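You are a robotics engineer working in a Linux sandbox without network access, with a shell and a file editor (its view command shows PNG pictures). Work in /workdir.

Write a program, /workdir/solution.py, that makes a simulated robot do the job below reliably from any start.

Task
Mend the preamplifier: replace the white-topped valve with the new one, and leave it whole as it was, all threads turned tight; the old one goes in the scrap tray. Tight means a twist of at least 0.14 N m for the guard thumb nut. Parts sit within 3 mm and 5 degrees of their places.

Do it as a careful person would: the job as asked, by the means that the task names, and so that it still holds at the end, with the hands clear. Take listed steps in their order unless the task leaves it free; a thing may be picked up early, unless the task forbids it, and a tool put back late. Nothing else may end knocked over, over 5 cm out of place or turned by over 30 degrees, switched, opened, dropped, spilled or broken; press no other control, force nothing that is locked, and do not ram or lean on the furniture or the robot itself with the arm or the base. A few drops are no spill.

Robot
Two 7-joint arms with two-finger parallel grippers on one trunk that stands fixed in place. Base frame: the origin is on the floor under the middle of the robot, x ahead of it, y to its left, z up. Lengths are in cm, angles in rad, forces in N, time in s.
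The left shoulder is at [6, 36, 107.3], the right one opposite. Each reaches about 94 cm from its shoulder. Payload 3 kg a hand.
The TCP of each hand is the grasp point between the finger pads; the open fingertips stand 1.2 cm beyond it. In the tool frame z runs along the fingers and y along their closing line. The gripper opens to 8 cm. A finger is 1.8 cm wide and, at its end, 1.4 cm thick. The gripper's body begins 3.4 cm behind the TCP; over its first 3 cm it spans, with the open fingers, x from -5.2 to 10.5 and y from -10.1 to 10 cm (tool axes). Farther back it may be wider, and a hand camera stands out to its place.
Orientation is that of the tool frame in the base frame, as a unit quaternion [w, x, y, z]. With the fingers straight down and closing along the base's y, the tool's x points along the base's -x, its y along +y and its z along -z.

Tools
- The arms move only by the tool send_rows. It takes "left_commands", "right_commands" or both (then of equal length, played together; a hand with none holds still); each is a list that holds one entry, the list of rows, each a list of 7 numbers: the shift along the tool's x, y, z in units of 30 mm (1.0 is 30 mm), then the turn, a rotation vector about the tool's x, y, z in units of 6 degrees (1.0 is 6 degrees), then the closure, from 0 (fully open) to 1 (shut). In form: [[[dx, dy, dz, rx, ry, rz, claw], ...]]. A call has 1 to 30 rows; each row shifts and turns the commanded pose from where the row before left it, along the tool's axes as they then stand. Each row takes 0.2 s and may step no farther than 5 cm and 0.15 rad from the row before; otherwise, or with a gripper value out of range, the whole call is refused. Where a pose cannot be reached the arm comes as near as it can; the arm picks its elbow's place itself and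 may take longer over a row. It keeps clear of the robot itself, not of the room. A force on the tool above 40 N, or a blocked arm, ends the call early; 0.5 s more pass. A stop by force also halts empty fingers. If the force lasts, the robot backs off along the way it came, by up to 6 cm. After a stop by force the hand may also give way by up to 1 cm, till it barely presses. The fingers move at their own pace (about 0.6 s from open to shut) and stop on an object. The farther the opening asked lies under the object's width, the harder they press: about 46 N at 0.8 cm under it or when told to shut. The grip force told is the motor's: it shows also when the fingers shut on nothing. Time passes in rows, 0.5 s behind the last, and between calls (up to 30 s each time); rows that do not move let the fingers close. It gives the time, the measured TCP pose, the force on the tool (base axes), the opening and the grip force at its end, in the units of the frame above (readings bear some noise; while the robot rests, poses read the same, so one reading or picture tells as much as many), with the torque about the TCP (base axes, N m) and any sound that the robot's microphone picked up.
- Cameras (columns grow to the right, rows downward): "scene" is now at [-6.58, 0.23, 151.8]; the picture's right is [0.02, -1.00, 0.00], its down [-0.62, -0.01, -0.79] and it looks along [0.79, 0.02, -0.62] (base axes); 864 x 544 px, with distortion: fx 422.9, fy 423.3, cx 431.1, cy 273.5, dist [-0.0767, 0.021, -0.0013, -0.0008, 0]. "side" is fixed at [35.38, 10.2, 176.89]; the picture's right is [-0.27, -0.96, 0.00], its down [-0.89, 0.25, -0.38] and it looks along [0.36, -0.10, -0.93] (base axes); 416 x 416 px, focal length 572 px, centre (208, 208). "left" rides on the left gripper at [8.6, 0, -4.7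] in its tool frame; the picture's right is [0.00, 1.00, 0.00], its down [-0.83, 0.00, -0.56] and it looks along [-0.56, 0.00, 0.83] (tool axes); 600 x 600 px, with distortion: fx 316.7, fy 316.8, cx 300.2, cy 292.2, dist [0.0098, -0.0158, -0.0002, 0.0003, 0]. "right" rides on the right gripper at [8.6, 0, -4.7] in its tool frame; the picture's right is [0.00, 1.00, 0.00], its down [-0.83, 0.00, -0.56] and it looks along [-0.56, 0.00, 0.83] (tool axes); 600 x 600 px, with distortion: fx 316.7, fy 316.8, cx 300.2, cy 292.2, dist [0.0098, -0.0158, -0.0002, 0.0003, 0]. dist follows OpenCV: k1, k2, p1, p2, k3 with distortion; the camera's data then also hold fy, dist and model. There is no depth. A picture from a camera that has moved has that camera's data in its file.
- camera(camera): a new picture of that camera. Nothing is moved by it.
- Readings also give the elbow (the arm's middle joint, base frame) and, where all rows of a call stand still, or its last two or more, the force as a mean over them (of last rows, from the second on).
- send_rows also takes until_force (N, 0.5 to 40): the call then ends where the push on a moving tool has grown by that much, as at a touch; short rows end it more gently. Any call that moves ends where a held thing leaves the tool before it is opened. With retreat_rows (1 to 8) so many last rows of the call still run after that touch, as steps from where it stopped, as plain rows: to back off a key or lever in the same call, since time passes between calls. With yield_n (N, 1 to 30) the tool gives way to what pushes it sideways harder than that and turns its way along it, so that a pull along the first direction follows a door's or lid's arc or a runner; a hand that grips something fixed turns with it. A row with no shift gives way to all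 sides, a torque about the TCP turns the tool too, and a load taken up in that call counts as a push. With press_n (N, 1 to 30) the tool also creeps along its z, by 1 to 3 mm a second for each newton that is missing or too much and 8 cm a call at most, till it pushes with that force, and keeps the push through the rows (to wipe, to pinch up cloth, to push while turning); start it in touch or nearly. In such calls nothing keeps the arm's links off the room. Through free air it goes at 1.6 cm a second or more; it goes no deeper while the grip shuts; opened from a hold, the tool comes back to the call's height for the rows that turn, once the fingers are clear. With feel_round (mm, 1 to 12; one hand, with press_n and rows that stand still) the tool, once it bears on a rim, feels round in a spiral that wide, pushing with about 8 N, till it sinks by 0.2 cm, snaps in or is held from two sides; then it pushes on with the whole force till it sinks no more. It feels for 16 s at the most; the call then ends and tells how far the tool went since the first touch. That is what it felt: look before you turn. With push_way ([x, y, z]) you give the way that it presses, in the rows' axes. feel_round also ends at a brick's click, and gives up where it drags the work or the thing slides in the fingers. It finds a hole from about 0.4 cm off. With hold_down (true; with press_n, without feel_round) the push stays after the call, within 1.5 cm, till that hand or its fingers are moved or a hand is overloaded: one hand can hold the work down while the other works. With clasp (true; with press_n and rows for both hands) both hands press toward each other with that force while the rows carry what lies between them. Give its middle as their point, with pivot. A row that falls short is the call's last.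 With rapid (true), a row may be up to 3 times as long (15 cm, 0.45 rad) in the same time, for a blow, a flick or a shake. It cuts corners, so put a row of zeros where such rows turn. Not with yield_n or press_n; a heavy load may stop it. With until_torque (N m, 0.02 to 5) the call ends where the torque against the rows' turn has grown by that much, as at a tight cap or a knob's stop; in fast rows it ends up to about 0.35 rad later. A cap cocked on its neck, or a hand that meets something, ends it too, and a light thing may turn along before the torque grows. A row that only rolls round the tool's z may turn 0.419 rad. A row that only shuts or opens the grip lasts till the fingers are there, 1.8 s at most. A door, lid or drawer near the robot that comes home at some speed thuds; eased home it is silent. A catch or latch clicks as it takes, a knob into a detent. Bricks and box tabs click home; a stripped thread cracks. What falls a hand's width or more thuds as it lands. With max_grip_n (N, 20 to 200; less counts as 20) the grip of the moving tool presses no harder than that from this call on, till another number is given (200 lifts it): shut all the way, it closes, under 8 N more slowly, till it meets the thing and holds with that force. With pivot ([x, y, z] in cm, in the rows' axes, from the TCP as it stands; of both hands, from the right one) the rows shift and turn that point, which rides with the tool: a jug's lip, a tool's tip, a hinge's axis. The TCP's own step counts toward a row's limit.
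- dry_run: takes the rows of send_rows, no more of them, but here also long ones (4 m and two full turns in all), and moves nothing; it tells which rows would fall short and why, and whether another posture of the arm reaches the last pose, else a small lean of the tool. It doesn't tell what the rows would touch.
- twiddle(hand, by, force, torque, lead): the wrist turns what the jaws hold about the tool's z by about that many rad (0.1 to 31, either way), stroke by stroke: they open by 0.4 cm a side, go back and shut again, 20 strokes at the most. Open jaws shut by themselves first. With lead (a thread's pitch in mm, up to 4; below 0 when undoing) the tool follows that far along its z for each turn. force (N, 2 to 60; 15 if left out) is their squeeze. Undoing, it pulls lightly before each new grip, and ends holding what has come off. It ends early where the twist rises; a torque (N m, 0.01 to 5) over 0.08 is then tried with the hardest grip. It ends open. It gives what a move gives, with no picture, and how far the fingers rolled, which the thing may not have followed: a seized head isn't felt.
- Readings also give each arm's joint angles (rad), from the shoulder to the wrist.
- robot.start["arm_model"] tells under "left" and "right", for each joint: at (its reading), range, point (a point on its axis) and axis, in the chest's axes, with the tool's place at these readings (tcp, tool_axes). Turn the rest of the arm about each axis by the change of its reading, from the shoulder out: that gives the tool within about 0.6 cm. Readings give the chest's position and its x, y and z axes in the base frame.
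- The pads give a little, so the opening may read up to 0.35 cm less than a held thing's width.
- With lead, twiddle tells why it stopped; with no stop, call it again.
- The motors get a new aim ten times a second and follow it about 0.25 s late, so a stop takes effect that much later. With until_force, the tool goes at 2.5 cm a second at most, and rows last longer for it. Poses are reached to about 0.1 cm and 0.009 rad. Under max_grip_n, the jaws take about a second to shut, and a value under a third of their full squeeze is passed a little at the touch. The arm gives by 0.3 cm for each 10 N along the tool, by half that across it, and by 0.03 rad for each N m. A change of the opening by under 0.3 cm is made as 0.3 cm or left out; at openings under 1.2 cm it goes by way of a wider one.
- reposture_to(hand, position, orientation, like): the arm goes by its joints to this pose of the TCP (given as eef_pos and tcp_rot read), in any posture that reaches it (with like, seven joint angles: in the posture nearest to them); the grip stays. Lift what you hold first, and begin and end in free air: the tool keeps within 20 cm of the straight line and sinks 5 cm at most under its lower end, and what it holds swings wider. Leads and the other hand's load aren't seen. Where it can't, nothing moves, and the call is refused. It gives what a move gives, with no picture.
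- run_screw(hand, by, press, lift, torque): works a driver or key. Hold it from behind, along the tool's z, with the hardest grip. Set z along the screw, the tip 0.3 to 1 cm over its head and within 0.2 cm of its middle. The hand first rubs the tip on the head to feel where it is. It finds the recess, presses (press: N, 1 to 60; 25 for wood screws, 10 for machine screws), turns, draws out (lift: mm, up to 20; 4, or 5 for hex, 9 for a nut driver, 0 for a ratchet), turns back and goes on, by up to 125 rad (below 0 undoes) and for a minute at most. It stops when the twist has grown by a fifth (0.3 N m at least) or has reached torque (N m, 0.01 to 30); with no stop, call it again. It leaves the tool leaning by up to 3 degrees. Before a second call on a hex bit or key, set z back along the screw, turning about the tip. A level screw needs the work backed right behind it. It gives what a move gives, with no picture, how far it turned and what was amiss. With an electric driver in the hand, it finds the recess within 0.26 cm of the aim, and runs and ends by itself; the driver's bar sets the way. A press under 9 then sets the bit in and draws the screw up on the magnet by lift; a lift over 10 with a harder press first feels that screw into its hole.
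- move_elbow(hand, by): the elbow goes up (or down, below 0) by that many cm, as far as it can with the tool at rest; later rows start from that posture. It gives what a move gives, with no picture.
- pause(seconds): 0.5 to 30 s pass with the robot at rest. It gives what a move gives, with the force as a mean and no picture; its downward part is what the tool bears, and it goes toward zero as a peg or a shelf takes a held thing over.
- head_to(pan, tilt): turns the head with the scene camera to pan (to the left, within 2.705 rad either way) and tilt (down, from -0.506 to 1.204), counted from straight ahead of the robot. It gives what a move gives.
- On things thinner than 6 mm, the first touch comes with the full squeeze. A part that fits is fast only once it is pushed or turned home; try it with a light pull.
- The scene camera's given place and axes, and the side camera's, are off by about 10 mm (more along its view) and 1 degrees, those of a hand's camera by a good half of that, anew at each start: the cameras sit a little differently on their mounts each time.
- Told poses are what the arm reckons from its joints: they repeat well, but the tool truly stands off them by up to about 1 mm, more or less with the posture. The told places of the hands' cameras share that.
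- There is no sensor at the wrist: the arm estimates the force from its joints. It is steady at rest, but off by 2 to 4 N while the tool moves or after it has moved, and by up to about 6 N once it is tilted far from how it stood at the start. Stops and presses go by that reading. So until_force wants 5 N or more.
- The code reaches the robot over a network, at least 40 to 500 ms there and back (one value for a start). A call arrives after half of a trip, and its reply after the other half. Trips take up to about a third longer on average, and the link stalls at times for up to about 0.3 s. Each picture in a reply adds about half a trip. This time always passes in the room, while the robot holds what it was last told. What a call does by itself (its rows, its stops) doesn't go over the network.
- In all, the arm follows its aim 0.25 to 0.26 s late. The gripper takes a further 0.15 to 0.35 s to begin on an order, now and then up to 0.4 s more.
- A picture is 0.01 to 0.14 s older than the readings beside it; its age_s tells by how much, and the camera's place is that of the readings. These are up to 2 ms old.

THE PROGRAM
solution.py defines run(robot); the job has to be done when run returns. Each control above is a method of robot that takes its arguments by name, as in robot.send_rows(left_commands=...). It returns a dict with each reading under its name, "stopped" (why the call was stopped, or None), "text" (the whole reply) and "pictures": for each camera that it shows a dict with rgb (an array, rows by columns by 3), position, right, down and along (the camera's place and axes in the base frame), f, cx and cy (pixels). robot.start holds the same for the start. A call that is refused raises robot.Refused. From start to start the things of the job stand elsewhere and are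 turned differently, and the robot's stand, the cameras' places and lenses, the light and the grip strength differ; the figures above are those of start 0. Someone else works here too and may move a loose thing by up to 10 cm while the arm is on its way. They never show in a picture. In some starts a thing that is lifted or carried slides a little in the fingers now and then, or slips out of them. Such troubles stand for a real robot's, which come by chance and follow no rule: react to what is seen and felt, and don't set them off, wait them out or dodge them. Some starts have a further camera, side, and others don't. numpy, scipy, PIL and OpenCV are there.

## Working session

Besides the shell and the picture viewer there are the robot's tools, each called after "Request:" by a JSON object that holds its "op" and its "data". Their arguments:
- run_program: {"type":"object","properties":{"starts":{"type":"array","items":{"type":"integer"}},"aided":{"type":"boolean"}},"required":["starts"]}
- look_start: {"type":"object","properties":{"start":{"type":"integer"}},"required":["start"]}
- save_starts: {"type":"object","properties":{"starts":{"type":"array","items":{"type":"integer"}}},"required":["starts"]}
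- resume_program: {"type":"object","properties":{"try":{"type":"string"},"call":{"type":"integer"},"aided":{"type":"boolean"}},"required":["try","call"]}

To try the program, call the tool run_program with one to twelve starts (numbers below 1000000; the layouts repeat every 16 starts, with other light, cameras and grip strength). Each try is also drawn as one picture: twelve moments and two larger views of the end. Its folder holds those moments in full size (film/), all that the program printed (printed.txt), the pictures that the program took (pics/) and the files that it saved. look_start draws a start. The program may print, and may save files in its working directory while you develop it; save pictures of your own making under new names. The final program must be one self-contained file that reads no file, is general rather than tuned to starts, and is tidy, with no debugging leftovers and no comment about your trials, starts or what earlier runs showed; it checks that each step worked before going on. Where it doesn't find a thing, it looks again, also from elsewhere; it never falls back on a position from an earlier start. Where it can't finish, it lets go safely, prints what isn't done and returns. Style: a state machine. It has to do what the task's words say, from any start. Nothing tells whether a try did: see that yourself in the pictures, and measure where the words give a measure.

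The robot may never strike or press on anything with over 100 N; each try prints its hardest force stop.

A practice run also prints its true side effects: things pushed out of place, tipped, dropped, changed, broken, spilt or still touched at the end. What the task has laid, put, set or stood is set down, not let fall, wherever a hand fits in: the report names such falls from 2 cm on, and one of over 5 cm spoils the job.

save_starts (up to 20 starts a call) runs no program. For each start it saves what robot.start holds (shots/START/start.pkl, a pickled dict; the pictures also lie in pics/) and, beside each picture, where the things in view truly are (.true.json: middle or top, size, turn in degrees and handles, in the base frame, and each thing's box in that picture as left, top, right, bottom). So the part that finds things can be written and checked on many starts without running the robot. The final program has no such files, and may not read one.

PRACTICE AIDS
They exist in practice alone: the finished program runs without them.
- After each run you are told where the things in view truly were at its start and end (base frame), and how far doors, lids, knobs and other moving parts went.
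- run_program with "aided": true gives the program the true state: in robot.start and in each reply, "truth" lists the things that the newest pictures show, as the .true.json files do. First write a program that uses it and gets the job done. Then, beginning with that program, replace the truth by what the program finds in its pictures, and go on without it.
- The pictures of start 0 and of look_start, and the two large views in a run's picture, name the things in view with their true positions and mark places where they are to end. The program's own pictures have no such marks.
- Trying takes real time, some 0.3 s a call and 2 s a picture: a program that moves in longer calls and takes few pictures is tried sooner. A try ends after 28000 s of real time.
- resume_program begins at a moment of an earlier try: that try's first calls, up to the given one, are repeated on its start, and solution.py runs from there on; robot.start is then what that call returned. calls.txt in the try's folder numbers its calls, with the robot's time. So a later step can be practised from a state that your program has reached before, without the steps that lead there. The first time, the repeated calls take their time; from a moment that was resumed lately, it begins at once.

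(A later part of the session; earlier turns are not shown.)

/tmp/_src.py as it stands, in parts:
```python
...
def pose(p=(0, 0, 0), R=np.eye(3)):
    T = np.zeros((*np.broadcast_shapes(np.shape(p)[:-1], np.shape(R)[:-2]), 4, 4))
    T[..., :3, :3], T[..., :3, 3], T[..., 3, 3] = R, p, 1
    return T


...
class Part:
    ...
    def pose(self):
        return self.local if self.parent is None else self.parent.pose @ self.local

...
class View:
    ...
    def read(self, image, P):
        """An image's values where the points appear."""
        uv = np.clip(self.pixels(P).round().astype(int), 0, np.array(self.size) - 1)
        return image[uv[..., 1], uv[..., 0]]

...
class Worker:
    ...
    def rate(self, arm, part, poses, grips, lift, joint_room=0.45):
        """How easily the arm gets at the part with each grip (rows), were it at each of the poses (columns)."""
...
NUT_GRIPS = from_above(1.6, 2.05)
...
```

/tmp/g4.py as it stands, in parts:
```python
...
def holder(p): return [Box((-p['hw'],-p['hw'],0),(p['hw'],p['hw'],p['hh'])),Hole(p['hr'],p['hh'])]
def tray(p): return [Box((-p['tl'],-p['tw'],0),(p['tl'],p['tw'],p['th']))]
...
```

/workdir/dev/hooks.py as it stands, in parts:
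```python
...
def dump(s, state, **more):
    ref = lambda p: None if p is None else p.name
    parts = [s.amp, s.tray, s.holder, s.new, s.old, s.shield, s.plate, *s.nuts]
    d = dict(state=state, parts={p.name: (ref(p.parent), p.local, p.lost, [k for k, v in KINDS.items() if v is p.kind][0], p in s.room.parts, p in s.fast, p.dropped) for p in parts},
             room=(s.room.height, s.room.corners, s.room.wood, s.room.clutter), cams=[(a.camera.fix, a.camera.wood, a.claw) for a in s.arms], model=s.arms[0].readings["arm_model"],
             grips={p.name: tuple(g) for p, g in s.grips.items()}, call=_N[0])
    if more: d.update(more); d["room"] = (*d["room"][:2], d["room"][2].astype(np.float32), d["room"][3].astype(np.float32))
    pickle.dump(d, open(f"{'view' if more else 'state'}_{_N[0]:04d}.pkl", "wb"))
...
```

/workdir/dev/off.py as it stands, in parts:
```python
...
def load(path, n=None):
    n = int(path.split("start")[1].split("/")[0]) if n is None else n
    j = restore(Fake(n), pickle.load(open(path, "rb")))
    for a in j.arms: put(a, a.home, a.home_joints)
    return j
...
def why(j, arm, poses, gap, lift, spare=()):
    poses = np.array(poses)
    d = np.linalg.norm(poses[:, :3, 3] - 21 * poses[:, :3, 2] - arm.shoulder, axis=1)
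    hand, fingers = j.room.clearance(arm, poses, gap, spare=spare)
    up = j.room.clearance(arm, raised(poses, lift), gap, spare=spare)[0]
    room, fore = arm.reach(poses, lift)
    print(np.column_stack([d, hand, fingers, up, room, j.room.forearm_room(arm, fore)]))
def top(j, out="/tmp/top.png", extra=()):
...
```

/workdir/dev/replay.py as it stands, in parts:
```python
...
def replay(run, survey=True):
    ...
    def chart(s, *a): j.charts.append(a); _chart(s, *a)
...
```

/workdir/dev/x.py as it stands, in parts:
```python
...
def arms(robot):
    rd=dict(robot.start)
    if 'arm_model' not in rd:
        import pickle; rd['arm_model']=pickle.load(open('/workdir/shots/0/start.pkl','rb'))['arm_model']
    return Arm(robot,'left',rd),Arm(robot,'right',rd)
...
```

```bash
cd /workdir; cat src/15_parts.py; sed -n 1,200p src/20_vision.py
```

```text
# ---------------------------------------------------------------- the parts


class Kind:
    """One sort of part: its shapes, points inside it by their tint, how it rests on the bench, and its likely yaws.

    A part that is propped up on something tells as `level` what it is when it lies flat.
    """

    def __init__(self, shapes, tints, rest=np.eye(4), yaws=(0,), level=None):
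        self.shapes, self.tints, self.rest, self.yaws = shapes, tints, rest, yaws
        self.level, self.propped = level or self, level is not None
        self.skin = skin(shapes, 0.7)
        self.middle = np.vstack(list(tints.values())).mean(0)
        self.round = len(yaws) == 1

    def tilted(self, axis, angles):
        """The kinds for this one, propped up by these angles about a level axis."""
        rests = [resting(turn(axis, angle) @ self.rest, self.skin) for angle in angles]
        return [Kind(self.shapes, self.tints, rest, range(0, 360, 15), self) for rest in rests]

    def nearest_likeness(self, T, before):
        """The turn about its own axis that leaves a part at T looking the same and brings it nearest to `before`."""
        period = 1 if self.round else self.yaws.stop if self.yaws.start == 0 else 360
        if before is None or period == 360:
            return np.eye(4)
        return turn(EZ, period * round(heading((inv(T) @ before)[:3, 0]) / period))

    def border(self, T):
        """Points on the bench just outside the part's footprint."""
        P = carry(T, self.skin)
        hull = cv2.convexHull(P[:, :2].astype(np.float32))[:, 0]
        rim = np.vstack([np.linspace(a, b, 12) for a, b in zip(hull, np.roll(hull, -1, 0))])
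        run = np.cumsum(np.linalg.norm(np.diff(rim, axis=0, prepend=rim[:1]), axis=1))
        rim = rim[np.searchsorted(run, np.linspace(0, run[-1], 20, endpoint=False))]
        out = unit(np.roll(rim, -1, 0) - np.roll(rim, 1, 0))[:, ::-1] * (1, -1)
        return np.column_stack([rim + 1.1 * out, np.full(len(rim), P[:, 2].min())])


STUD_Y, STUD_TOP, SOCKET_TOP, CHASSIS_TOP = 5.6, 15.5, 6.05, 4.45
AMP = Kind(
    [Box((-3.82, -7.95, 0), (7.19, 7.95, CHASSIS_TOP)), Box((4.17, -3.94, CHASSIS_TOP), (6.88, 3.94, 8.41)),
     Box((-4.9, -6.45, 1.55), (-3.82, -1.7, 3.15), plain=True), Round(1.66, CHASSIS_TOP, SOCKET_TOP),
     *[s for y in (-STUD_Y, STUD_Y) for s in (Round(0.5, CHASSIS_TOP, 13.4, y=y, rims=(False, True)),
                                              Round(0.24, 13.4, STUD_TOP - 0.1, y=y, rims=(False, False)))]],
    {"pale": np.vstack([lattice([-3], [-0.5, 1.5, 3.5, 7], [3]), lattice([-3, 0, 3], [-7.2, 7.2], [3.8])]),
     "grey": lattice([5.5], [-3, 0, 3], [7.5])},
    yaws=range(-30, 31, 6))
NUT = Kind(
    [Round(0.65, 0, 0.39, plain=True), Round(1.05, 0.39, 1.51), Hole(0.25, 1.51)],
    {"brass": lattice([-0.55, 0.55], [-0.55, 0.55], [0.6, 1.1])})
LYING_NUT = Kind(
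    [Round(0.62, 0, 0.39, rims=(True, False)), Round(1.03, 0.39, 1.51), Hole(0.25, 1.51), Hole(0.25, 0, facing=-1)],
    NUT.tints, shift(z=1.05) @ turn(EY, 90) @ shift(z=-0.85), range(0, 360, 30))
UPTURNED_NUT = Kind(LYING_NUT.shapes, NUT.tints, shift(z=1.51) @ turn(EY, 180))
PLATE = Kind(
    [Box((-2.18, -6.8, 0), (2.18, 6.8, 0.98)), Hole(1.19, 0.98), *[Hole(0.33, 0.98, y=y) for y in (-STUD_Y, STUD_Y)]],
    {"dark": lattice([-1.5, 1.5], [-6, -3, 0, 3, 6], [0.5])},
    yaws=range(0, 180, 10))
SHIELD = Kind(
    [Round(1.92, 0, 8.55), Round(1.8, 8.55, 8.65, plain=True), Hole(1.03, 8.65)],
    {"grey": circle((0, 0, 8.65), 1.4, 0.7)[0], "dim": lattice([-0.25, 0.25], [-0.25, 0.25], [8.65])})
LYING_SHIELD = Kind(
    [*SHIELD.shapes, Hole(1.68, 0, facing=-1)],
    {"grey": lattice([-0.9, 0.9], [-0.9, 0.9], [0.8, 3, 5.5, 7.8])},
    shift(z=1.92) @ turn(EY, 90) @ shift(z=-4.3), range(0, 360, 15))
VALVE = Kind(
    [Round(0.38, 0, 1.4, rims=(False, False)), Round(0.92, 0.4, 1.4, rims=(False, False)), Round(1.53, 1.4, 3.38),
     Round(1.39, 3.38, 7.0, rims=(False, False)), Dome(1.39, 7.0, 1.2)],
    {"black": lattice([-0.7, 0.7], [-0.7, 0.7], [1.9, 2.8]),
     "grey": lattice([-0.4, 0.4], [-0.4, 0.4], [1, 4.2, 5.6, 7])},
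    shift(z=1.55) @ turn(EY, 92.4) @ shift(z=-4.1), range(0, 360, 15))
HOLDER = Kind(
    [Box((-2.5, -2.5, 0), (2.5, 2.5, 2.0)), Hole(1.04, 2.0)],
    {"shade": lattice([-0.3, 0.3], [-0.3, 0.3], [2]), "wood": circle((0, 0, 2), 1.85, 0.9)[0]},
    yaws=range(0, 90, 15))
IN_HOLDER = shift(z=0.6)
FULL_HOLDER = Kind(
    HOLDER.shapes,
    {"grey": lattice([-0.5, 0.5], [-0.5, 0.5], [4.5, 6, 7.5])},
    yaws=HOLDER.yaws)
TRAY_INSIDE, TRAY_RIM = np.array([5.7, 3.2, 0.4]), 2.4
TRAY = Kind(
    [Box((-6.17, -3.6, 0), (6.17, 3.6, 2.2))],
    {"red": lattice([-5.2, -2, 2, 5.2], [-2.7, 0, 2.7], [1.2])},
    yaws=range(0, 180, 12))
TUMBLED = {NUT: [LYING_NUT, UPTURNED_NUT], SHIELD: [LYING_SHIELD]}
PROPPED = {PLATE: PLATE.tilted(EX, (11, 28, 48)) + PLATE.tilted(EY, (22, 55)),
           VALVE: VALVE.tilted(EY, (-45, -20, 20, 45)), SHIELD: LYING_SHIELD.tilted(EY, (-45, -20, 20, 45))}


class Part:
    """A thing of the job. It rides on its parent (another part or a hand) or stands on the bench by itself."""

    def __init__(self, name, kind, parent=None, local=None, scrap=False):
        self.name, self.kind, self.parent, self.local, self.scrap = name, kind, parent, local, scrap
        self.seat, self.lost, self.dropped, self.pull = local, parent is None, False, EZ
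        self.kinds = (kind, *TUMBLED.get(kind, ()))

    @property
    def base(self):
        """The lowest of the parts that it rides on, or itself."""
        return self.parent.base if isinstance(self.parent, Part) else self

    @property
    def placed(self):
        """Whether it has been seen anywhere yet."""
        return self.base.local is not None

    @property
    def known(self):
        return not self.base.lost

    @property
    def pose(self):
        return self.local if self.parent is None else self.parent.pose @ self.local

    @pose.setter
    def pose(self, T):
        self.local = T if self.parent is None else inv(self.parent.pose) @ T

    @property
    def body(self):
        return self.kind.shapes, self.pose

    @property
    def middle(self):
        return carry(self.pose, self.kind.middle)

    def attach(self, parent, T=None):
        T = self.pose if T is None else T
        self.parent, self.lost, self.dropped = parent, False, False
        self.pose = T


def finger_shapes(gap, grow=0.0):
    """The fingers, in the tool frame."""
    return [Box((-0.92 - grow, s * (gap / 2 - grow), z0), (0.92 + grow, s * (gap / 2 + thick + grow), z1 + grow))
            for s in (-1, 1) for z0, z1, thick in ((-0.8, 1.2, 1.5), (-1.8, -0.8, 2.1), (-3.4, -1.8, 2.65))]


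PALM = [Box((-2.6, -10.2, -6.0), (2.6, 10.2, -3.4))]
HAND = [*PALM, Box((-3.2, -10.3, -10.5), (3.2, 10.3, -6.0)), Box((-5.4, -1.8, -10.0), (-2.0, 1.8, -5.6)),
        Box((6.8, -1.6, -7.0), (10.6, 1.6, -3.2)), Box((3.0, -1.0, -12.0), (9.0, 1.0, -6.5)),
        Round(4.6, -14.0, -10.0), Round(5.6, -26.0, -14.0)]
HAND_SKIN = skin(HAND, 2.0)


# ---------------------------------------------------------------- seeing


class Camera:
    """What is learnt about a hand's camera: how it truly sits on its mount, and the bench's colour in it."""

    def __init__(self):
        self.fix, self.wood = np.eye(4), None


class View:
    """A hand camera's picture, free of distortion, with the hand as it stood."""

    def __init__(self, picture, camera, hand, gap):
        fx, fy = picture["f"], picture.get("fy", picture["f"])
        self.K = np.array([[fx, 0, picture["cx"]], [0, fy, picture["cy"]], [0, 0, 1]])
        self.size = picture["rgb"].shape[1::-1]
        maps = cv2.initUndistortRectifyMap(self.K, np.array(picture.get("dist", np.zeros(5)), float), None,
                                           self.K, self.size, cv2.CV_32FC1)
        rgb = np.ascontiguousarray(picture["rgb"], np.float32)
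        rgb = cv2.remap(rgb, *maps, cv2.INTER_CUBIC, borderMode=cv2.BORDER_REPLICATE)
        self.rgb = cv2.GaussianBlur(rgb.clip(0, 255), (0, 0), 0.7)
        self.told = frame(*(picture[k] for k in ("position", "right", "down", "along")))
        self.camera, self.hand, self.gap, self.tints = camera, hand, gap, None
        self.masks = [(PALM + finger_shapes(gap, 0.15), hand)]

    @property
    def eye(self):
        return self.told @ self.camera.fix

    def pixels(self, P):
        Q = carry(inv(self.eye), P)
        return Q[..., :2] / np.maximum(Q[..., 2:], 0.1) * self.K.diagonal()[:2] + self.K[:2, 2]

    def read(self, image, P):
        """An image's values where the points appear."""
        uv = np.clip(self.pixels(P).round().astype(int), 0, np.array(self.size) - 1)
        return image[uv[..., 1], uv[..., 0]]

    def sort_colours(self, bench, bodies=()):
        """Rates each pixel for each tint, against the wood at these points of the bench."""
        bench = bench[self.shows(bench, bodies)]
        if len(bench) > 40:
            self.camera.wood = np.median(self.read(self.rgb, bench), 0)
        wood = np.median(self.rgb, (0, 1)) if self.camera.wood is None else self.camera.wood
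        q = np.log((cv2.GaussianBlur(self.rgb, (0, 0), 1.1) + 2) / (wood + 2)).astype(np.float32)
        light, warm, cool = q.mean(-1), q[..., 0] - q[..., 1], q[..., 2] - q[..., 1]
        above = lambda value, limit, span: np.clip(0.5 + (value - limit) / span, 0, 1)
        grey, red = above(cool - warm, 0.15, 0.14), above(warm, 0.35, 0.3)
        tints = {"grey": grey, "red": red, "pale": grey * above(light, -0.4, 0.3),
                 "dark": grey * above(-light, 0.3, 0.3),
                 "black": np.maximum(grey * above(-light, 0.6, 0.4), above(-light, 0.9, 0.4)),
                 "dim": above(-light, 0.2, 0.6), "shade": above(-light, 0.7, 0.5),
                 "wood": (1 - grey) * (1 - red) * above(light, -0.9, 0.3),
                 "brass": (1 - red) * (1 - grey) * np.maximum(above(-cool, 0.12, 0.12), 0.7 * above(-light, 0.3, 0.2))}
        self.tints = {name: (255 * share).astype(np.uint8) for name, share in tints.items()}

    def tint(self, name, P, treat=lambda image: image):
        """How much of a tint the picture has where the points appear, from 0 to 1."""
        return self.read(treat(self.tints[name]), P) / 255

    def shows(self, P, bodies=(), border=3):
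        """Which points are in the picture and hidden neither by the masks (hands and their loads) nor by the bodies."""
        uv = self.pixels(P)
        ahead = carry(inv(self.eye), P)[..., 2] > 1
        inside = (uv > border).all(-1) & (uv < np.array(self.size) - border).all(-1) & ahead
        return inside & ~hidden([*self.masks, *bodies], self.eye[:3, 3], P)

    def open_area(self, margin):
        """The pixels that the hand leaves free."""
        mask = np.ones(self.size[::-1], np.uint8)
        for s in PALM + finger_shapes(self.gap):
            P = carry(self.hand, s.skin(1.0))
            P = P[carry(inv(self.eye), P)[:, 2] > 1.0]
            cv2.fillConvexPoly(mask, cv2.convexHull(self.pixels(P).round().astype(np.int32)), 0)
        return cv2.erode(mask, np.ones((2 * margin + 1,) * 2, np.uint8), borderValue=1)


def stereo(a, b):
    """The points that two views from side by side (a left of b) agree on."""
    base = b.eye[:3, 3] - a.eye[:3, 3]
    down = unit(np.cross(a.eye[:3, 2], base))
    level = frame(a.eye[:3, 3], unit(base), down, np.cross(unit(base), down))
    warps = [a.K @ level[:3, :3].T @ v.eye[:3, :3] @ np.linalg.inv(v.K) for v in (a, b)]
    pad = lambda image: cv2.copyMakeBorder(image, 0, 0, 96, 0, cv2.BORDER_CONSTANT)
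    left, right = (pad(cv2.warpPerspective(v.rgb, H, a.size).astype(np.uint8))
                   for v, H in zip((a, b), warps))
    free = [cv2.warpPerspective(v.open_area(22), H, a.size, flags=cv2.INTER_NEAREST) for v, H in zip((a, b), warps)]
    matcher = cv2.StereoSGBM_create(0, 96, 7, P1=600, P2=4000, disp12MaxDiff=1, preFilterCap=31, uniquenessRatio=15,
                                    speckleWindowSize=150, speckleRange=1, mode=cv2.STEREO_SGBM_MODE_HH)
    disparity = matcher.compute(left, right)[:, 96:] / 16.0
    v, u = np.nonzero((disparity > 12) & (free[0] > 0))
    d = disparity[v, u]
    good = (u - d > 6) & (free[1][v, np.maximum(u - d, 0).astype(int)] > 0)
    depth = a.K[0, 0] * np.linalg.norm(base) / d
    Q = np.stack([(u - a.K[0, 2]) / a.K[0, 0], (v - a.K[1, 2]) / a.K[1, 1], np.ones_like(d)], 1) * depth[:, None]
    return carry(level, Q[good])


def outline(view, bodies, others):
    """The visible points of the bodies' outline: their places, pixels and normals, and the pixels that each
    moves along its normal for a cm's move along x, y and z."""
    eye, points, tangents = view.eye, [np.zeros((0, 3))], [np.zeros((0, 3))]
    for shapes, T in bodies:
        local = carry(inv(T), eye[:3, 3])
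        step = np.clip(np.linalg.norm(local - (0, 0, 4)) / 70, 0.12, 0.6)
        for shape in shapes:
            for P, D in shape.outline(local, step):
                points.append(carry(T, P))
                tangents.append(D @ T[:3, :3].T)
    P, D = np.vstack(points), np.vstack(tangents)
    seen = view.shows(P, [*bodies, *others], 5)
    P, D = P[seen], D[seen]
    uv, Q = view.pixels(P), carry(inv(eye), P)
    normals = unit(view.pixels(P + 0.01 * D) - uv)[:, ::-1] * (1, -1)
    g = normals * view.K.diagonal()[:2] / Q[:, 2:]
    return P, uv, normals, np.column_stack([g, -(g * Q[:, :2]).sum(1) / Q[:, 2]]) @ eye[:3, :3].T


def slopes(view, uv, normals, width):
    """How steeply the colour changes along each normal, in half pixels from -width to width; more so in the dark."""
    along, profile = np.arange(-width - 0.5, width + 0.51, 0.5), 0
    for off in (-1.5, 0, 1.5):
        at = uv[:, None] + along[:, None] * normals[:, None] + off * normals[:, None, ::-1] * (-1, 1)
        u, v = np.moveaxis(at, -1, 0).astype(np.float32)
        profile = profile + cv2.remap(view.rgb, u, v, cv2.INTER_LINEAR, borderMode=cv2.BORDER_REPLICATE) / 3
    boost = np.clip(130 / (profile.mean((1, 2)) + 35), 1, 2)
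    return np.linalg.norm(profile[:, 2:] - profile[:, :-2], axis=2) * boost[:, None]


def nearest_edges(slope):
    """For each row of slopes, how far from the middle the likeliest edge lies (px), and how strong it is."""
    along = (np.arange(slope.shape[1]) - slope.shape[1] // 2) / 2
    peak = (slope[:, 1:-1] >= slope[:, 2:]) & (slope[:, 1:-1] > slope[:, :-2])
    merit = np.where(peak, np.sqrt(slope[:, 1:-1]) * np.exp(-0.5 * (along[1:-1] / (0.6 * along[-1])) ** 2), 0)
    k, row = merit.argmax(1) + 1, np.arange(len(slope))
    a, b, c = slope[row, k - 1], slope[row, k], slope[row, k + 1]
    found = merit.max(1) > 0
    return (along[k] + 0.25 * (a - c) / np.minimum(a - 2 * b + c, -1e-6)) * found, b * found


def vote(J, slope):
    """The move, in units of its spread, that puts most of the outline on edges; J gives the pixels for a unit."""
    dice, every = np.random.default_rng(0), 1 + len(J) // 500
    J, gain = J[::every], np.tanh(slope[::every] / 18).astype(np.float32)
    moves, rows = np.vstack([np.zeros(12), dice.normal(0, 0.85, (2500, 12))]), np.arange(len(J))
    free = np.abs(J).max(0) > 0
    for blur, scatter in ((3.0, 0.25), (2.0, 0.12), (1.0, 0.05), (1.0, 0.0)):
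        soft = cv2.GaussianBlur(gain, (0, 1), blur)
        k = np.clip((2 * moves @ J.T + gain.shape[1] / 2).astype(int), 0, gain.shape[1] - 1)
        score = soft[rows, k].mean(1) - 0.006 * (moves[:, free] ** 2).sum(1)
        moves = moves[np.argsort(-score)[:30]]
        moves = np.vstack([moves, np.repeat(moves, 30, 0) + dice.normal(0, scatter, (900, 12))])
    return moves[0]


def fit(views, bodies, about, spread, others=(), camera=None):
    """Moves the bodies as one till their outline lies on the pictures' edges.

    They move in the frame `about`; `spread` gives the likely size of that move along and round each of its axes
    (cm, degrees; 0 forbids it). With `camera`, its place on the hand is corrected as well.
    Gives the move and the share of the outline that has an edge under it.
    """
    spread = np.r_[spread[:3], np.radians(spread[3:]), np.r_[0.5, 0.5, 0.7, [0.01] * 3] * (camera is not None)]
    total, start, support = np.zeros(12), np.eye(4) if camera is None else camera.fix, 0.0
    for width in (40, 4, 2.5, 2, 2) if camera is None else (40, 12, 9, 6, 4, 3, 3, 2, 2, 2, 2):
        here = about @ twist(total[:6])
        levers, slope = [], []
        for view in views:
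            P, uv, normals, g = outline(view, [(s, here @ inv(about) @ T) for s, T in bodies], others)
            if len(P):
                lever = [np.hstack([g @ F[:3, :3], np.cross(P - F[:3, 3], g) @ F[:3, :3]]) for F in (here, view.eye)]
                levers.append(np.hstack([lever[0], -lever[1]]) * spread)
                slope.append(slopes(view, uv, normals, width))
        if sum(map(len, levers)) < 12:
            return np.eye(4), 0.0
        J, slope = np.vstack(levers), np.vstack(slope)
        if width > 20:
            step = vote(J, slope)
        else:
            off, strength = nearest_edges(slope)
            before, left, trust = total / np.maximum(spread, 1e-9), off * 0.4, np.clip((strength - 4) / 10, 0, 1)
            for _ in range(8):
                weight = trust / (1 + (left / max(0.45, width / 5)) ** 2) ** 2
                step = np.linalg.solve(J.T @ (J * weight[:, None]) + 2 * np.eye(12), J.T @ (weight * off) - 2 * before)
                left = off - J @ step
            support = float(np.mean(trust * (np.abs(left) < 1.2)))
        total += step * spread
        if camera is not None:
            camera.fix = start @ twist(total[6:])
    return about @ twist(total[:6]) @ inv(about), support


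def likeness(views, kind, T, moves, seen):
    """How well the colours suit a part at T, shifted by each of the moves; `seen` tells which view shows which."""
    score = np.ones(len(moves))
    groups = [(tint, carry(T, P), 0.0) for tint, P in kind.tints.items()] + [("wood", kind.border(T), 0.35)]
    for tint, P, floor in groups:
        shares = [view.tint(tint, moves[:, None] + P).mean(1) for view in views]
        score *= floor + (1 - floor) * (shares * seen).sum(0) / np.maximum(seen.sum(0), 1)
```

```bash
cd /workdir; ls runs/046_start125 runs/046_start125/pics; cat runs/046_start125/printed.txt | head -30; cut -c1-170 runs/046_start125/calls.txt | sed -n 36,80p
```

```text
runs/046_start125:
calls.txt
film
film.png
pics
printed.txt
solution.py

runs/046_start125/pics:
000_left.json
000_left.png
000_right.json
000_right.png
000_scene.json
000_scene.png
000_side.json
000_side.png
003_left.json
003_left.png
006_left.json
006_left.png
008_left.json
008_left.png
011_left.json
011_left.png
013_left.json
013_left.png
016_left.json
016_left.png
018_left.json
018_left.png
021_left.json
021_left.png
023_left.json
023_left.png
027_right.json
027_right.png
029_right.json
029_right.png
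032_right.json
032_right.png
035_right.json
035_right.png
037_right.json
037_right.png
040_right.json
040_right.png
042_right.json
042_right.png
049_left.json
049_left.png
052_left.json
052_left.png
060_left.json
060_left.png
066_left.json
066_left.png
072_left.json
072_left.png
079_left.json
079_left.png
082_right.json
082_right.png
086_left.json
086_left.png
090_right.json
090_right.png
093_left.json
093_left.png
097_right.json
097_right.png
101_left.json
101_left.png
104_right.json
104_right.png
108_left.json
108_left.png
111_right.json
111_right.png
116_left.json
116_left.png
119_right.json
119_right.png
123_left.json
123_left.png
126_right.json
126_right.png
130_left.json
130_left.png
133_right.json
133_right.png
137_left.json
137_left.png
140_right.json
140_right.png
143_left.json
143_left.png
147_right.json
147_right.png
150_left.json
150_left.png
154_right.json
154_right.png
157_left.json
157_left.png
160_right.json
160_right.png
164_left.json
164_left.png
167_right.json
167_right.png
170_left.json
170_left.png
174_right.json
174_right.png
Trying to undo the thumb nuts: the left nut can't be reached
Trying to undo the thumb nuts: the left nut can't be reached
Trying to undo the thumb nuts: the left nut can't be reached
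Trying to undo the thumb nuts: the left nut can't be reached
Trying to undo the thumb nuts: the left nut can't be reached
Trying to undo the thumb nuts: the left nut can't be reached
Trying to undo the thumb nuts: the left nut can't be reached
Trying to undo the thumb nuts: the left nut can't be reached
Trying to undo the thumb nuts: the left nut can't be reached
Trying to undo the thumb nuts: the left nut can't be reached
Trying to undo the thumb nuts: the left nut can't be reached
Trying to undo the thumb nuts: the left nut can't be reached
Trying to undo the thumb nuts: the left nut can't be reached
Trying to undo the thumb nuts: the left nut can't be reached
Trying to undo the thumb nuts: the left nut can't be reached
Not done: undo the thumb nuts; take off the guard plate; take off the shield; put the old valve in the scrap tray; fit the new valve; put the shield back; put the guard plate back; tighten the thumb nuts; check the work
36 73.2 s send_rows
37 80.3 s send_rows
38 80.6 s camera
39 82.0 s send_rows
40 84.5 s send_rows
41 84.8 s camera
42 87.0 s send_rows
43 88.2 s send_rows
44 89.6 s send_rows
45 92.4 s send_rows
46 93.8 s send_rows
47 94.1 s camera
48 109.0 s send_rows
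49 114.4 s send_rows
50 116.3 s send_rows
51 116.6 s camera
52 118.7 s send_rows
53 120.0 s send_rows
54 122.3 s send_rows
55 124.1 s send_rows
56 124.4 s camera
57 137.7 s send_rows
58 139.1 s send_rows
59 141.1 s send_rows
60 147.0 s send_rows
61 147.3 s camera
62 149.9 s send_rows
63 153.0 s send_rows
64 153.3 s camera
65 156.7 s send_rows
66 159.2 s send_rows
67 159.6 s camera
68 162.2 s send_rows
69 165.4 s send_rows
70 165.7 s camera
71 169.2 s send_rows
72 171.7 s send_rows
73 172.0 s camera
74 174.7 s send_rows
75 177.8 s send_rows
76 178.1 s camera
77 181.5 s send_rows
78 184.0 s send_rows
79 184.3 s camera
80 186.9 s send_rows
```

```bash
cd /workdir; cat dev/off.py; sed -n 1,238p src/30_arm.py
```

```text
"""offline harness: exec sources + hooks' restore with a fake robot"""
import glob, pickle, os, sys
_src = "".join(open(f).read() for f in sorted(glob.glob("/workdir/src/*.py")))
exec(compile(_src, "/tmp/_src.py", "exec")); open("/tmp/_src.py", "w").write(_src)
np.set_printoptions(suppress=True, precision=2, linewidth=200)
KINDS = {**{k: v for k, v in globals().items() if isinstance(v, Kind)}, **{f"PROPPED{i}_{n}": k for i, ks in enumerate(PROPPED.values()) for n, k in enumerate(ks)}}
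GRIPS_ = lambda: {f"{k}": v for k, v in globals().items() if isinstance(v, Grip)}
_h = open("/workdir/dev/hooks.py").read()
exec(_h[_h.index("def restore("):_h.index("def run(robot)")])
class Fake:
    class Refused(Exception): pass
    def __init__(s, n): s.start = pickle.load(open(f"/workdir/shots/{n % 16}/start.pkl", "rb"))
def load(path, n=None):
    n = int(path.split("start")[1].split("/")[0]) if n is None else n
    j = restore(Fake(n), pickle.load(open(path, "rb")))
    for a in j.arms: put(a, a.home, a.home_joints)
    return j
def put(a, T, q):
    x, y, z, w = Rotation.from_matrix(T[:3, :3]).as_quat()
    a.readings.update({f"{a.name}_eef_pos": T[:3, 3], f"{a.name}_tcp_rot": [w, x, y, z], f"{a.name}_joint angles": q})
def why(j, arm, poses, gap, lift, spare=()):
    poses = np.array(poses)
    d = np.linalg.norm(poses[:, :3, 3] - 21 * poses[:, :3, 2] - arm.shoulder, axis=1)
    hand, fingers = j.room.clearance(arm, poses, gap, spare=spare)
    up = j.room.clearance(arm, raised(poses, lift), gap, spare=spare)[0]
    room, fore = arm.reach(poses, lift)
    print(np.column_stack([d, hand, fingers, up, room, j.room.forearm_room(arm, fore)]))
def top(j, out="/tmp/top.png", extra=()):
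    im = np.full((900, 1500, 3), 255, np.uint8); f = lambda P: np.stack([750 - P[:, 1] * 10, 900 - (P[:, 0] - 35) * 10], 1).astype(int)
    for u, v in f(j.room.wood): cv2.circle(im, (u, v), 2, (200, 220, 235), -1)
    cv2.rectangle(im, *f(j.room.corners).tolist(), (0, 0, 0))
    for (u, v), z in sorted(zip(f(j.room.clutter).tolist(), j.room.clutter[:, 2]), key=lambda t: -t[1]): cv2.circle(im, (u, v), 2, (int(min(255, (z - 80) * 8)), 0, int(max(0, 255 - (z - 80) * 8))), -1)
    for p in [p for p in j.room.parts if p.placed]:
        for u, v in f(carry(p.pose, p.kind.skin)): cv2.circle(im, (u, v), 1, (0, 150, 0), -1)
    for P in extra:
        for u, v in f(P): cv2.circle(im, (u, v), 1, (255, 160, 0), -1)
    cv2.imwrite(out, im)
def at(run, call, masked=True):
    """job and view at a picture of a run"""
    path = glob.glob(f"/workdir/runs/{run}*/view_{call:04d}.pkl")[0]; d = pickle.load(open(path, "rb")); j = load(path)
    j.arms[0].readings.update(d["readings"]); arm = j.arms[d["arm"] == "right"]
    v = View({**d["pic"], "rgb": cv2.imdecode(d["pic"]["rgb"], 1)}, arm.camera, arm.pose, arm.gap)
    v.masks.append(j.other(arm).body)
    if masked: v.masks += [p.body for p in j.room.parts if p.parent in j.arms]
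    if j.room.corners is not None: v.sort_colours(j.room.wood, j.room.bodies())
    return j, arm, v
def calls(run): return sorted(int(f[-8:-4]) for f in glob.glob(f"/workdir/runs/{run}*/view_*.pkl"))
exec(open("/workdir/dev/ds.py").read())
def logged(run, call):
    """job at the last state dump up to a call, arms as the log has them"""
    import re
    d = glob.glob(f"/workdir/runs/{run}*")[0]
    f = max((f for f in glob.glob(d + "/state_*") + glob.glob(d + "/view_*") if int(f[-8:-4]) <= call), key=lambda f: (int(f[-8:-4]), "state" in f)); j = load(f)
    for l in open(d + "/log.txt"):
        m = re.match(r"\[(\d+) \d+s\]     ([lr]) .* p=\[(.*?)\].* gap=(\S+) q=\[(.*?)\]", l)
        if m and int(m[1]) <= call:
            a = j.arms[m[2] == "r"]; q = np.array(m[5].split(), float); T = a.chain.forward(q[None])[0][0]; T[:3, 3] = np.array(m[3].split(), float)
            put(a, T, q); a.readings[f"{a.name}_finger_gap"] = float(m[4])
    return j
# ---------------------------------------------------------------- the arms

DOWN = pose(R=np.diag([-1.0, 1.0, -1.0]))
MOUNT = frame((8.6, 0, -4.7), (0, 1, 0), (-0.83, 0, -0.56), (-0.56, 0, 0.83))
TOUCH = 6.0


class Trouble(Exception):
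    """A step did not work out."""


def swing(A, B):
    """The turn from A to B, split into a tilt of the tool's axis and a spin about it."""
    a, b = A[:3, 2], B[..., :3, 2]
    tilt = unit(np.cross(a, b)) * np.arccos(np.clip(b @ a, -1, 1))[..., None]
    tipped = rotation(tilt) @ A[:3, :3]
    return tilt, np.arctan2(*[(B[..., :3, 0] * tipped[..., k]).sum(-1) for k in (1, 0)])


def path(A, B, via=(), laps=0, cm=3.5, degrees=7.0):
    """Poses in small steps from A (left out) to B. A via point is a place and the share of the turn made there."""
    tilt, spin = swing(A, B)
    spin += 2 * np.pi * laps
    angle, legs = np.degrees(np.hypot(np.linalg.norm(tilt), spin)), []
    for (p, s), (q, t) in itertools.pairwise([(A[:3, 3], 0), *via, (B[:3, 3], 1)]):
        n = int(max(1, np.ceil(np.linalg.norm(q - p) / cm), np.ceil((t - s) * angle / degrees)))
        u = np.r_[np.arange(1, n + 1) / n, 1][:, None]
        share = s + (t - s) * u
        legs.append(pose(p + (q - p) * u, rotation(share * tilt) @ A[:3, :3] @ rotation(share * spin * EZ)))
    return legs


class Chain:
    """The kinematics of one arm, from the robot's own model of it; it works on many postures at once."""

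    def __init__(self, model, chest):
        self.rest = np.array(model["at"])
        self.low, self.high = np.array(model["range"]).T
        self.points, self.axes = carry(chest, model["point"]), unit(np.array(model["axis"]) @ chest[:3, :3].T)
        self.tool = chest @ frame(model["tcp"], *model["tool_axes"])
        bent = np.tile(self.rest, (100, 1))
        bent[:, 3] = np.linspace(self.low[3], self.high[3], 100)
        self.low[3] = bent[np.linalg.norm(self.forward(bent)[1][:, 5] - self.points[0], axis=1).argmax(), 3] + 0.1

    def spin_range(self, q):
        """How far the last joint lets the tool spin about its axis from a posture, either way."""
        return np.sort((np.array([self.low[6], self.high[6]]) - q[6]) * np.sign(self.axes[6] @ self.tool[:3, 2]))

    def forward(self, q):
        """The tool's pose, and a point and the direction of each joint's axis."""
        turns, R, t = rotation(self.axes * (q - self.rest)[..., None]), np.eye(3), 0.0
        points, axes = np.empty((*q.shape, 3)), np.empty((*q.shape, 3))
        for k in range(7):
            points[:, k], axes[:, k] = R @ self.points[k] + t, R @ self.axes[k]
            R = R @ turns[:, k]
            t = points[:, k] - R @ self.points[k]
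        return pose(t, R) @ self.tool, points, axes

    @staticmethod
    def jacobian(T, points, axes):
        return np.concatenate([np.cross(axes, T[:, None, :3, 3] - points) / 30, axes], 2)

    def step(self, q, goals):
        """The postures near q at the goals, their room (rad) to the joints' ends, and points from elbow to wrist."""
        for _ in range(4):
            T, points, axes = self.forward(q)
            miss = np.hstack([(goals[:, :3, 3] - T[:, :3, 3]) / 30,
                              np.cross(T[:, :3, :3], goals[:, :3, :3], axis=1).sum(2) / 2])
            if np.abs(miss).max() < 2e-3:
                break
            J = self.jacobian(T, points, axes)
            change = (J @ np.linalg.solve(J.swapaxes(1, 2) @ J + 1e-4 * np.eye(6), miss[..., None]))[..., 0]
            q = np.clip(q + change / np.maximum(1, np.abs(change).max(1, keepdims=True) / 0.6), self.low, self.high)
        room = np.where(np.abs(miss).max(1) < 0.01, np.minimum(q - self.low, self.high - q).min(1), -1.0)
        return q, room, np.linspace(points[:, 3], points[:, 5], 4, axis=1)

    def elbow_up(self, q):
        """The postures with the tool where it is and the elbow as high as it goes."""
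        goals = self.forward(q)[0]
        for _ in range(8):
            T, points, axes = self.forward(q)
            idle = np.linalg.svd(self.jacobian(T, points, axes))[0][..., -1]
            rise = (idle[:, :3] * np.cross(axes[:, :3], points[:, 3:4] - points[:, :3])[..., 2]).sum(1, keepdims=True)
            q = self.step(q + idle * np.clip(rise / 8, -0.4, 0.4), goals)[0]
        return q


class Arm:
    """One arm with its hand and camera."""

    def __init__(self, robot, name, readings):
        self.robot, self.name, self.readings, self.camera = robot, name, readings, Camera()
        self.chain = Chain(readings["arm_model"][name], frame(readings["chest position"], *readings["chest axes"]))
        self.shoulder, self.side = self.chain.points[0], 1 if name == "left" else -1
        self.elbow_room = abs(self.shoulder[1]) + 9
        self.home = pose(self.shoulder + (42, 0, 11)) @ DOWN
        self.home_joints = self.trace(path(self.chain.tool, self.home)[0], self.chain.rest)[0]
        self.claw = 0.0 if self.gap > 7.8 else 1.0

    def reading(self, what):
        return np.array(self.readings[f"{self.name}_{what}"], float)

    @property
    def pose(self):
        w, x, y, z = self.reading("tcp_rot")
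        return pose(self.reading("eef_pos"), Rotation.from_quat([x, y, z, w]).as_matrix())

    @property
    def gap(self):
        return float(self.reading("finger_gap"))

    @property
    def down(self):
        """The way that weight pulls along the finger pads, in the tool frame."""
        return unit(self.pose[2, :3] * (-1, 0, -1))

    @property
    def side_room(self):
        """How far out to its side the hand may go."""
        return self.elbow_room + 16

    @property
    def body(self):
        return HAND + finger_shapes(self.gap), self.pose

    def stretch(self, poses):
        """How far the wrist is from the shoulder at each pose."""
        return np.linalg.norm(poses[:, :3, 3] - 21 * poses[:, :3, 2] - self.shoulder, axis=1)

    def trace(self, poses, q):
        """Foresees a way through the poses. Gives the last posture, the joints' room and the forearm at each pose,
        and the rows before which the elbow must be raised to keep it from swinging out too far."""
        q, rooms, forearms, halts = q[None], [], [], []
        limit = max(self.elbow_room, self.side * self.chain.forward(q)[1][0, 3, 1] + 0.3)
        for k, T in enumerate(poses):
            ahead = self.chain.step(q, T[None])
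            if self.side * ahead[2][0, 0, 1] > limit:
                ahead = self.chain.step(self.chain.elbow_up(q), T[None])
                halts.append(k)
            q, room, forearm = ahead
            rooms.append(room[0] if self.side * forearm[0, 0, 1] < limit else -1.0)
            forearms.append(forearm[0])
        return q[0], np.array(rooms), np.array(forearms), halts

    def reach(self, goals, lift):
        """For each goal the joints' room there and `lift` above it, coming from home, and the forearm there."""
        above = raised(goals, lift)
        tilt, spin = swing(self.home, goals)
        least = self.chain.spin_range(self.home_joints).mean() - np.pi
        spin = (spin - least) % (2 * np.pi) + least
        q = np.tile(self.home_joints, (len(goals), 1))
        for u in np.arange(1, 9) / 8:
            turned = rotation(u * tilt) @ self.home[:3, :3] @ rotation(u * spin[:, None] * EZ)
            q, room, forearm = self.chain.step(q, pose(self.home[:3, 3] * (1 - u) + above[:, :3, 3] * u, turned))
        out = self.side * forearm[:, 0, 1] > self.elbow_room - 2
        if out.any():
            q[out] = self.chain.elbow_up(q[out])
        q, below, forearm = self.chain.step(q, goals)
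        below[self.side * forearm[:, 0, 1] > self.elbow_room - 1] = -1.0
        return np.minimum(room, below), forearm

    def call(self, tool, **arguments):
        reply = getattr(self.robot, tool)(**arguments)
        self.readings.update(reply)
        return reply

    def picture(self):
        return View(self.call("camera", camera=self.name)["pictures"][self.name], self.camera, self.pose, self.gap)

    def play(self, poses, **options):
        """One row for each pose, from where the hand is. Tells why it stopped early, or None."""
        steps = [inv(A) @ B for A, B in itertools.pairwise([self.pose, *poses])]
        rows = [[*(S[:3, 3] / 3).tolist(), *(np.degrees(rotvec(S)) / 6).tolist(), self.claw] for S in steps]
        for first in range(0, len(rows), 30):
            commands = {f"{self.name}_commands": [rows[first:first + 30]]}
            stopped = self.call("send_rows", **commands, **options)["stopped"]
            if stopped:
                return stopped
        return None

    def follow(self, poses):
        """Goes through the poses in free air, and raises the elbow wherever it would swing out too far."""
        while len(poses):
            for attempt in range(4):
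                if attempt:
                    self.call("move_elbow", hand=self.name, by=25)
                count = min(self.trace(poses[:30], self.reading("joint angles"))[3], default=30)
                if count:
                    break
            stopped = self.play(poses[:count]) if count else "its elbow has no room"
            if stopped:
                raise Trouble(f"the {self.name} arm was stopped: {stopped}")
            poses = poses[count:]

    def move(self, goal, cm=2.0):
        """A short straight move through free air."""
        stopped = self.play(path(self.pose, goal, cm=cm)[0])
        if stopped:
            raise Trouble(f"the {self.name} arm was stopped: {stopped}")

    def settle(self, goal, within=0.12):
        """A straight move, repeated for what is left of it sideways."""
        for _ in range(3):
            miss = goal[:3, 3] - self.pose[:3, 3]
            if np.linalg.norm(miss * (1, 1, 0.4)) < within and apart(self.pose, goal)[1] < 0.9:
                break
            self.move(goal)

    def feel(self, goal, cm=0.2):
        """A slow straight move that ends at a touch. Tells whether it was stopped."""
        return bool(self.play(path(self.pose, goal, cm=cm, degrees=2)[0], until_force=TOUCH))

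    def creep(self, goal, cm=0.5):
        """A slow straight move that must not meet anything."""
        for _ in range(5):
            before = self.pose
            if not self.feel(goal, cm) or apart(self.pose, goal)[0] < 0.15:
                return
            if apart(before, self.pose)[0] < 0.15:
                break
            cm = 0.2
        raise Trouble(f"the {self.name} hand met something on its way")

    def press(self, force, rows, slide=np.zeros(3), **options):
        """Pushes straight down for a while, and may slide along meanwhile."""
        poses = pose(np.linspace(slide / rows, slide, rows)) @ self.pose
        self.play(poses, press_n=force, push_way=(-self.pose[2, :3]).tolist(), **options)

    def twiddle(self, **arguments):
        reply = self.call("twiddle", hand=self.name, **arguments)
        self.claw = 1.0 if self.reading("grip_force") > 5 else 1 - self.gap / 8.0
        return reply

    def jaws(self, gap):
        self.claw = float(np.clip(1 - gap / 8.0, 0, 1))
        self.play([self.pose])
```

View /workdir/runs/046_start125/film.png

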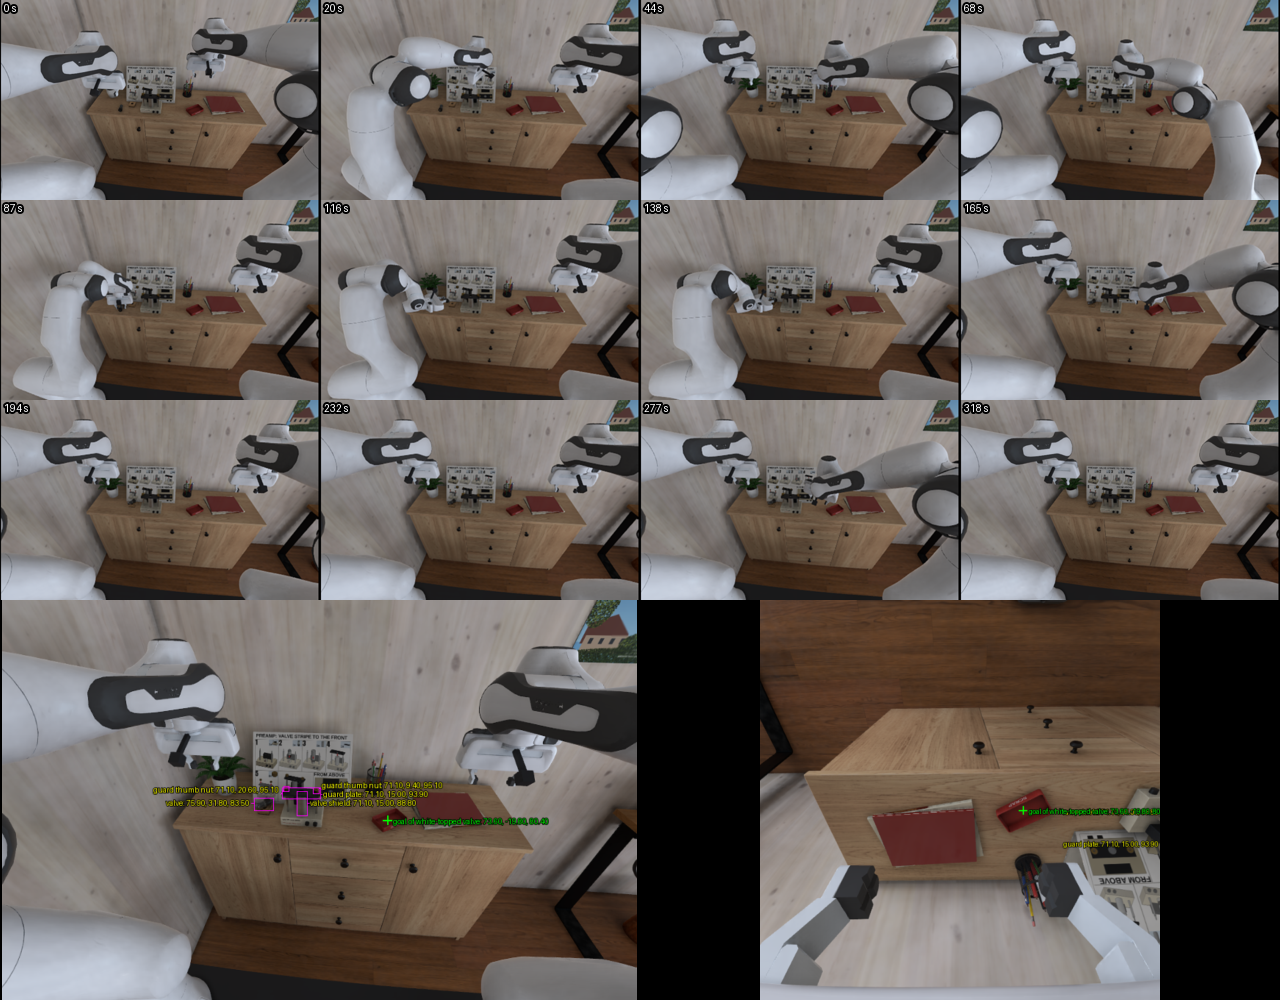

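```bash
cd /workdir; cat > /tmp/r1.py <<'EOF'
exec(open("/workdir/dev/replay.py").read())
j, pic = replay("046_start125")
print("amp", j.amp.pose[:3,3], "holder", j.holder.pose[:3,3], "new", j.new.middle, "tray", j.tray.pose[:3,3])
print("elbow", [a.elbow_room for a in j.arms], len(j.room.clutter))
L = j.arms[0]
def test(tag):
    nut = j.nuts[0]
    r = j.rate(L, nut, [nut.pose], NUT_GRIPS, 4, 1.5)[:,0]
    print(tag, np.round(r,1))
test("plain")
_ws = without_specks
for least in (25, 15, 8, 2):
    without_specks = lambda P, least=least: _ws(P, least=least)
    j.room.chart(*j.charts[-1]); test(f"least {least}")
    C = j.room.clutter - j.amp.pose[:3,3]; k = (C[:,0] < 9) & (np.abs(C[:,1]) < 25); print(k.sum(), C[k][:12])
without_specks = _ws; j.room.chart(*j.charts[-1])
why(j, L, [j.nuts[0].pose @ g.approach for g in NUT_GRIPS], 3.85, 4, [j.nuts[0], j.arms[1]])
top(j)
pickle.dump(None, open("/tmp/x.pkl","wb"))
EOF
OMP_NUM_THREADS=1 timeout 500 python /tmp/r1.py
```

```text
amp [71.15 14.96 79.88] holder [75.62 31.62 79.88] new [68.91 39.44 81.45] tray [ 73.61 -19.98  79.88]
elbow [np.float64(57.641332224410604), np.float64(44.99119927997602)] 10280
plain [ 2.4  2.4  2.4  2.4  2.2  2.   1.8 -inf -inf -inf  1.8  2.   2.2  2.4  2.4  2.4  2.4  2.4  2.4  2.4  2.4  2.4  2.4  2.4]
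least 25 [ 2.4  2.4  2.4  2.4  2.2  2.   1.8 -inf -inf -inf  1.8  2.   2.2  2.4  2.4  2.4  2.4  2.4  2.4  2.4  2.4  2.4  2.4  2.4]
0 []
least 15 [-inf -inf -inf -inf -inf -inf -inf -inf -inf -inf -inf -inf -inf -inf -inf -inf -inf -inf -inf -inf -inf -inf -inf -inf]
53 [[-10.43   6.52  38.75]
 [ -9.19   7.    38.89]
 [ -8.92   6.89  39.05]
 [ -9.17   7.11  38.87]
 [ -9.09   7.1   39.  ]
 [ -8.51   6.55  39.65]
 [ -8.05   6.38  40.  ]
 [ -8.64   7.18  39.58]
 [ -7.79   7.72  40.05]
 [ -8.24   6.86  40.72]
 [ -8.01   6.58  40.33]
 [ -8.43   7.2   40.85]]
least 8 [-inf -inf -inf -inf -inf -inf -inf -inf -inf -inf -inf -inf -inf -inf -inf -inf -inf -inf -inf -inf -inf -inf -inf -inf]
53 [[-10.43   6.52  38.75]
 [ -9.19   7.    38.89]
 [ -8.92   6.89  39.05]
 [ -9.17   7.11  38.87]
 [ -9.09   7.1   39.  ]
 [ -8.51   6.55  39.65]
 [ -8.05   6.38  40.  ]
 [ -8.64   7.18  39.58]
 [ -7.79   7.72  40.05]
 [ -8.24   6.86  40.72]
 [ -8.01   6.58  40.33]
 [ -8.43   7.2   40.85]]
least 2 [-inf -inf -inf -inf -inf -inf -inf -inf -inf -inf -inf -inf -inf -inf -inf -inf -inf -inf -inf -inf -inf -inf -inf -inf]
76 [[  5.48  21.54  31.73]
 [  5.66  22.13  31.74]
 [  0.75  -4.14  33.69]
 [  0.88  -4.17  33.62]
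 [  0.64  -3.79  33.78]
 [  0.66  -4.08  34.24]
 [  0.95  -4.13  34.39]
 [  0.43  -3.81  34.22]
 [-10.43   6.52  38.75]
 [ -9.19   7.    38.89]
 [ -8.92   6.89  39.05]
 [ -9.17   7.11  38.87]]
[[67.62  6.    0.4   6.    1.1  29.7 ]
 [67.62  6.    0.4   6.    1.1  29.7 ]
 [67.62  6.    0.4   6.    1.1  29.7 ]
 [67.62  4.8   0.4   5.65  1.01 29.7 ]
 [67.62  5.27  0.4   6.    0.75 29.7 ]
 [67.62  3.42  0.4   3.91  0.48 29.7 ]
 [67.62  6.    0.4   6.    0.22 29.7 ]
 [67.62  4.56  0.4   5.4  -1.   29.7 ]
 [67.62  3.34  0.4   3.8  -1.   29.71]
 [67.62  4.95  0.4   5.53 -1.   29.7 ]
 [67.62  5.11  0.4   5.51  0.22 29.69]
 [67.62  4.48  0.4   4.48  0.48 29.69]
 [67.62  6.    0.4   6.    0.74 29.69]
 [67.62  5.86  0.4   6.    1.01 29.69]
 [67.62  4.31  0.4   4.31  1.1  29.69]
 [67.62  4.8   0.4   5.65  1.1  29.69]
 [67.62  5.27  0.4   5.78  1.1  29.69]
 [67.62  3.42  0.4   3.91  1.1  29.69]
 [67.62  6.    0.4   6.    1.1  29.7 ]
 [67.62  4.56  0.4   5.4   1.1  29.7 ]
 [67.62  3.34  0.4   3.8   1.1  29.7 ]
 [67.62  4.95  0.4   5.53  1.1  29.7 ]
 [67.62  6.    0.4   6.    1.1  29.7 ]
 [67.62  6.    0.4   6.    1.1  29.7 ]]
```

```bash
cd /workdir; cat > /tmp/r2.py <<'EOF'
exec(open("/workdir/dev/off.py").read())
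for d in sorted(glob.glob("/workdir/runs/04[0-3]*")) + sorted(glob.glob("/workdir/runs/03[5-9]*")):
    fs = sorted(glob.glob(d + "/state_*.pkl"))
    if len(fs) < 2: continue
    s = pickle.load(open(fs[1], "rb")); h, corners, wood, C = s["room"]; amp = s["parts"]["preamplifier"][1][:3,3]
    if not len(C): continue
    # undo the raising of tall things
    n = len(C)
    for k in range(1, n // 3):
        if np.allclose(C[n-k:] - C[n-2*k:n-k], (0,0,3)): break
    P = C[:n-3*k]
    out = []
    for link in (5.0,):
        pairs = KDTree(P).query_pairs(link, output_type="ndarray")
        cl = connected_components(coo_matrix((np.ones(len(pairs)), pairs.T), (len(P),) * 2), directed=False)[1]
        for c in range(cl.max() + 1):
            Q = P[cl == c]
            if Q[:,2].min() > h + 6: out.append(f"n={len(Q)} z{Q[:,2].min()-h:.0f}-{Q[:,2].max()-h:.0f} at{np.round(Q.mean(0)[:2]-amp[:2])}")
    print(d.split("/")[-1], len(P), "|", "; ".join(out))
EOF
OMP_NUM_THREADS=1 timeout 500 python /tmp/r2.py
```

```text
040_start87 5 | 
040_start88 5 | 
040_start89 4 | 
040_start90 3 | Traceback (most recent call last):
  File "/tmp/r2.py", line 5, in <module>
    s = pickle.load(open(fs[1], "rb")); h, corners, wood, C = s["room"]; amp = s["parts"]["preamplifier"][1][:3,3]
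                                                                               ~~~~~~~~~~~~~~~~~~~~~~~~~~~~~^^^^^^
TypeError: 'NoneType' object is not subscriptable
```

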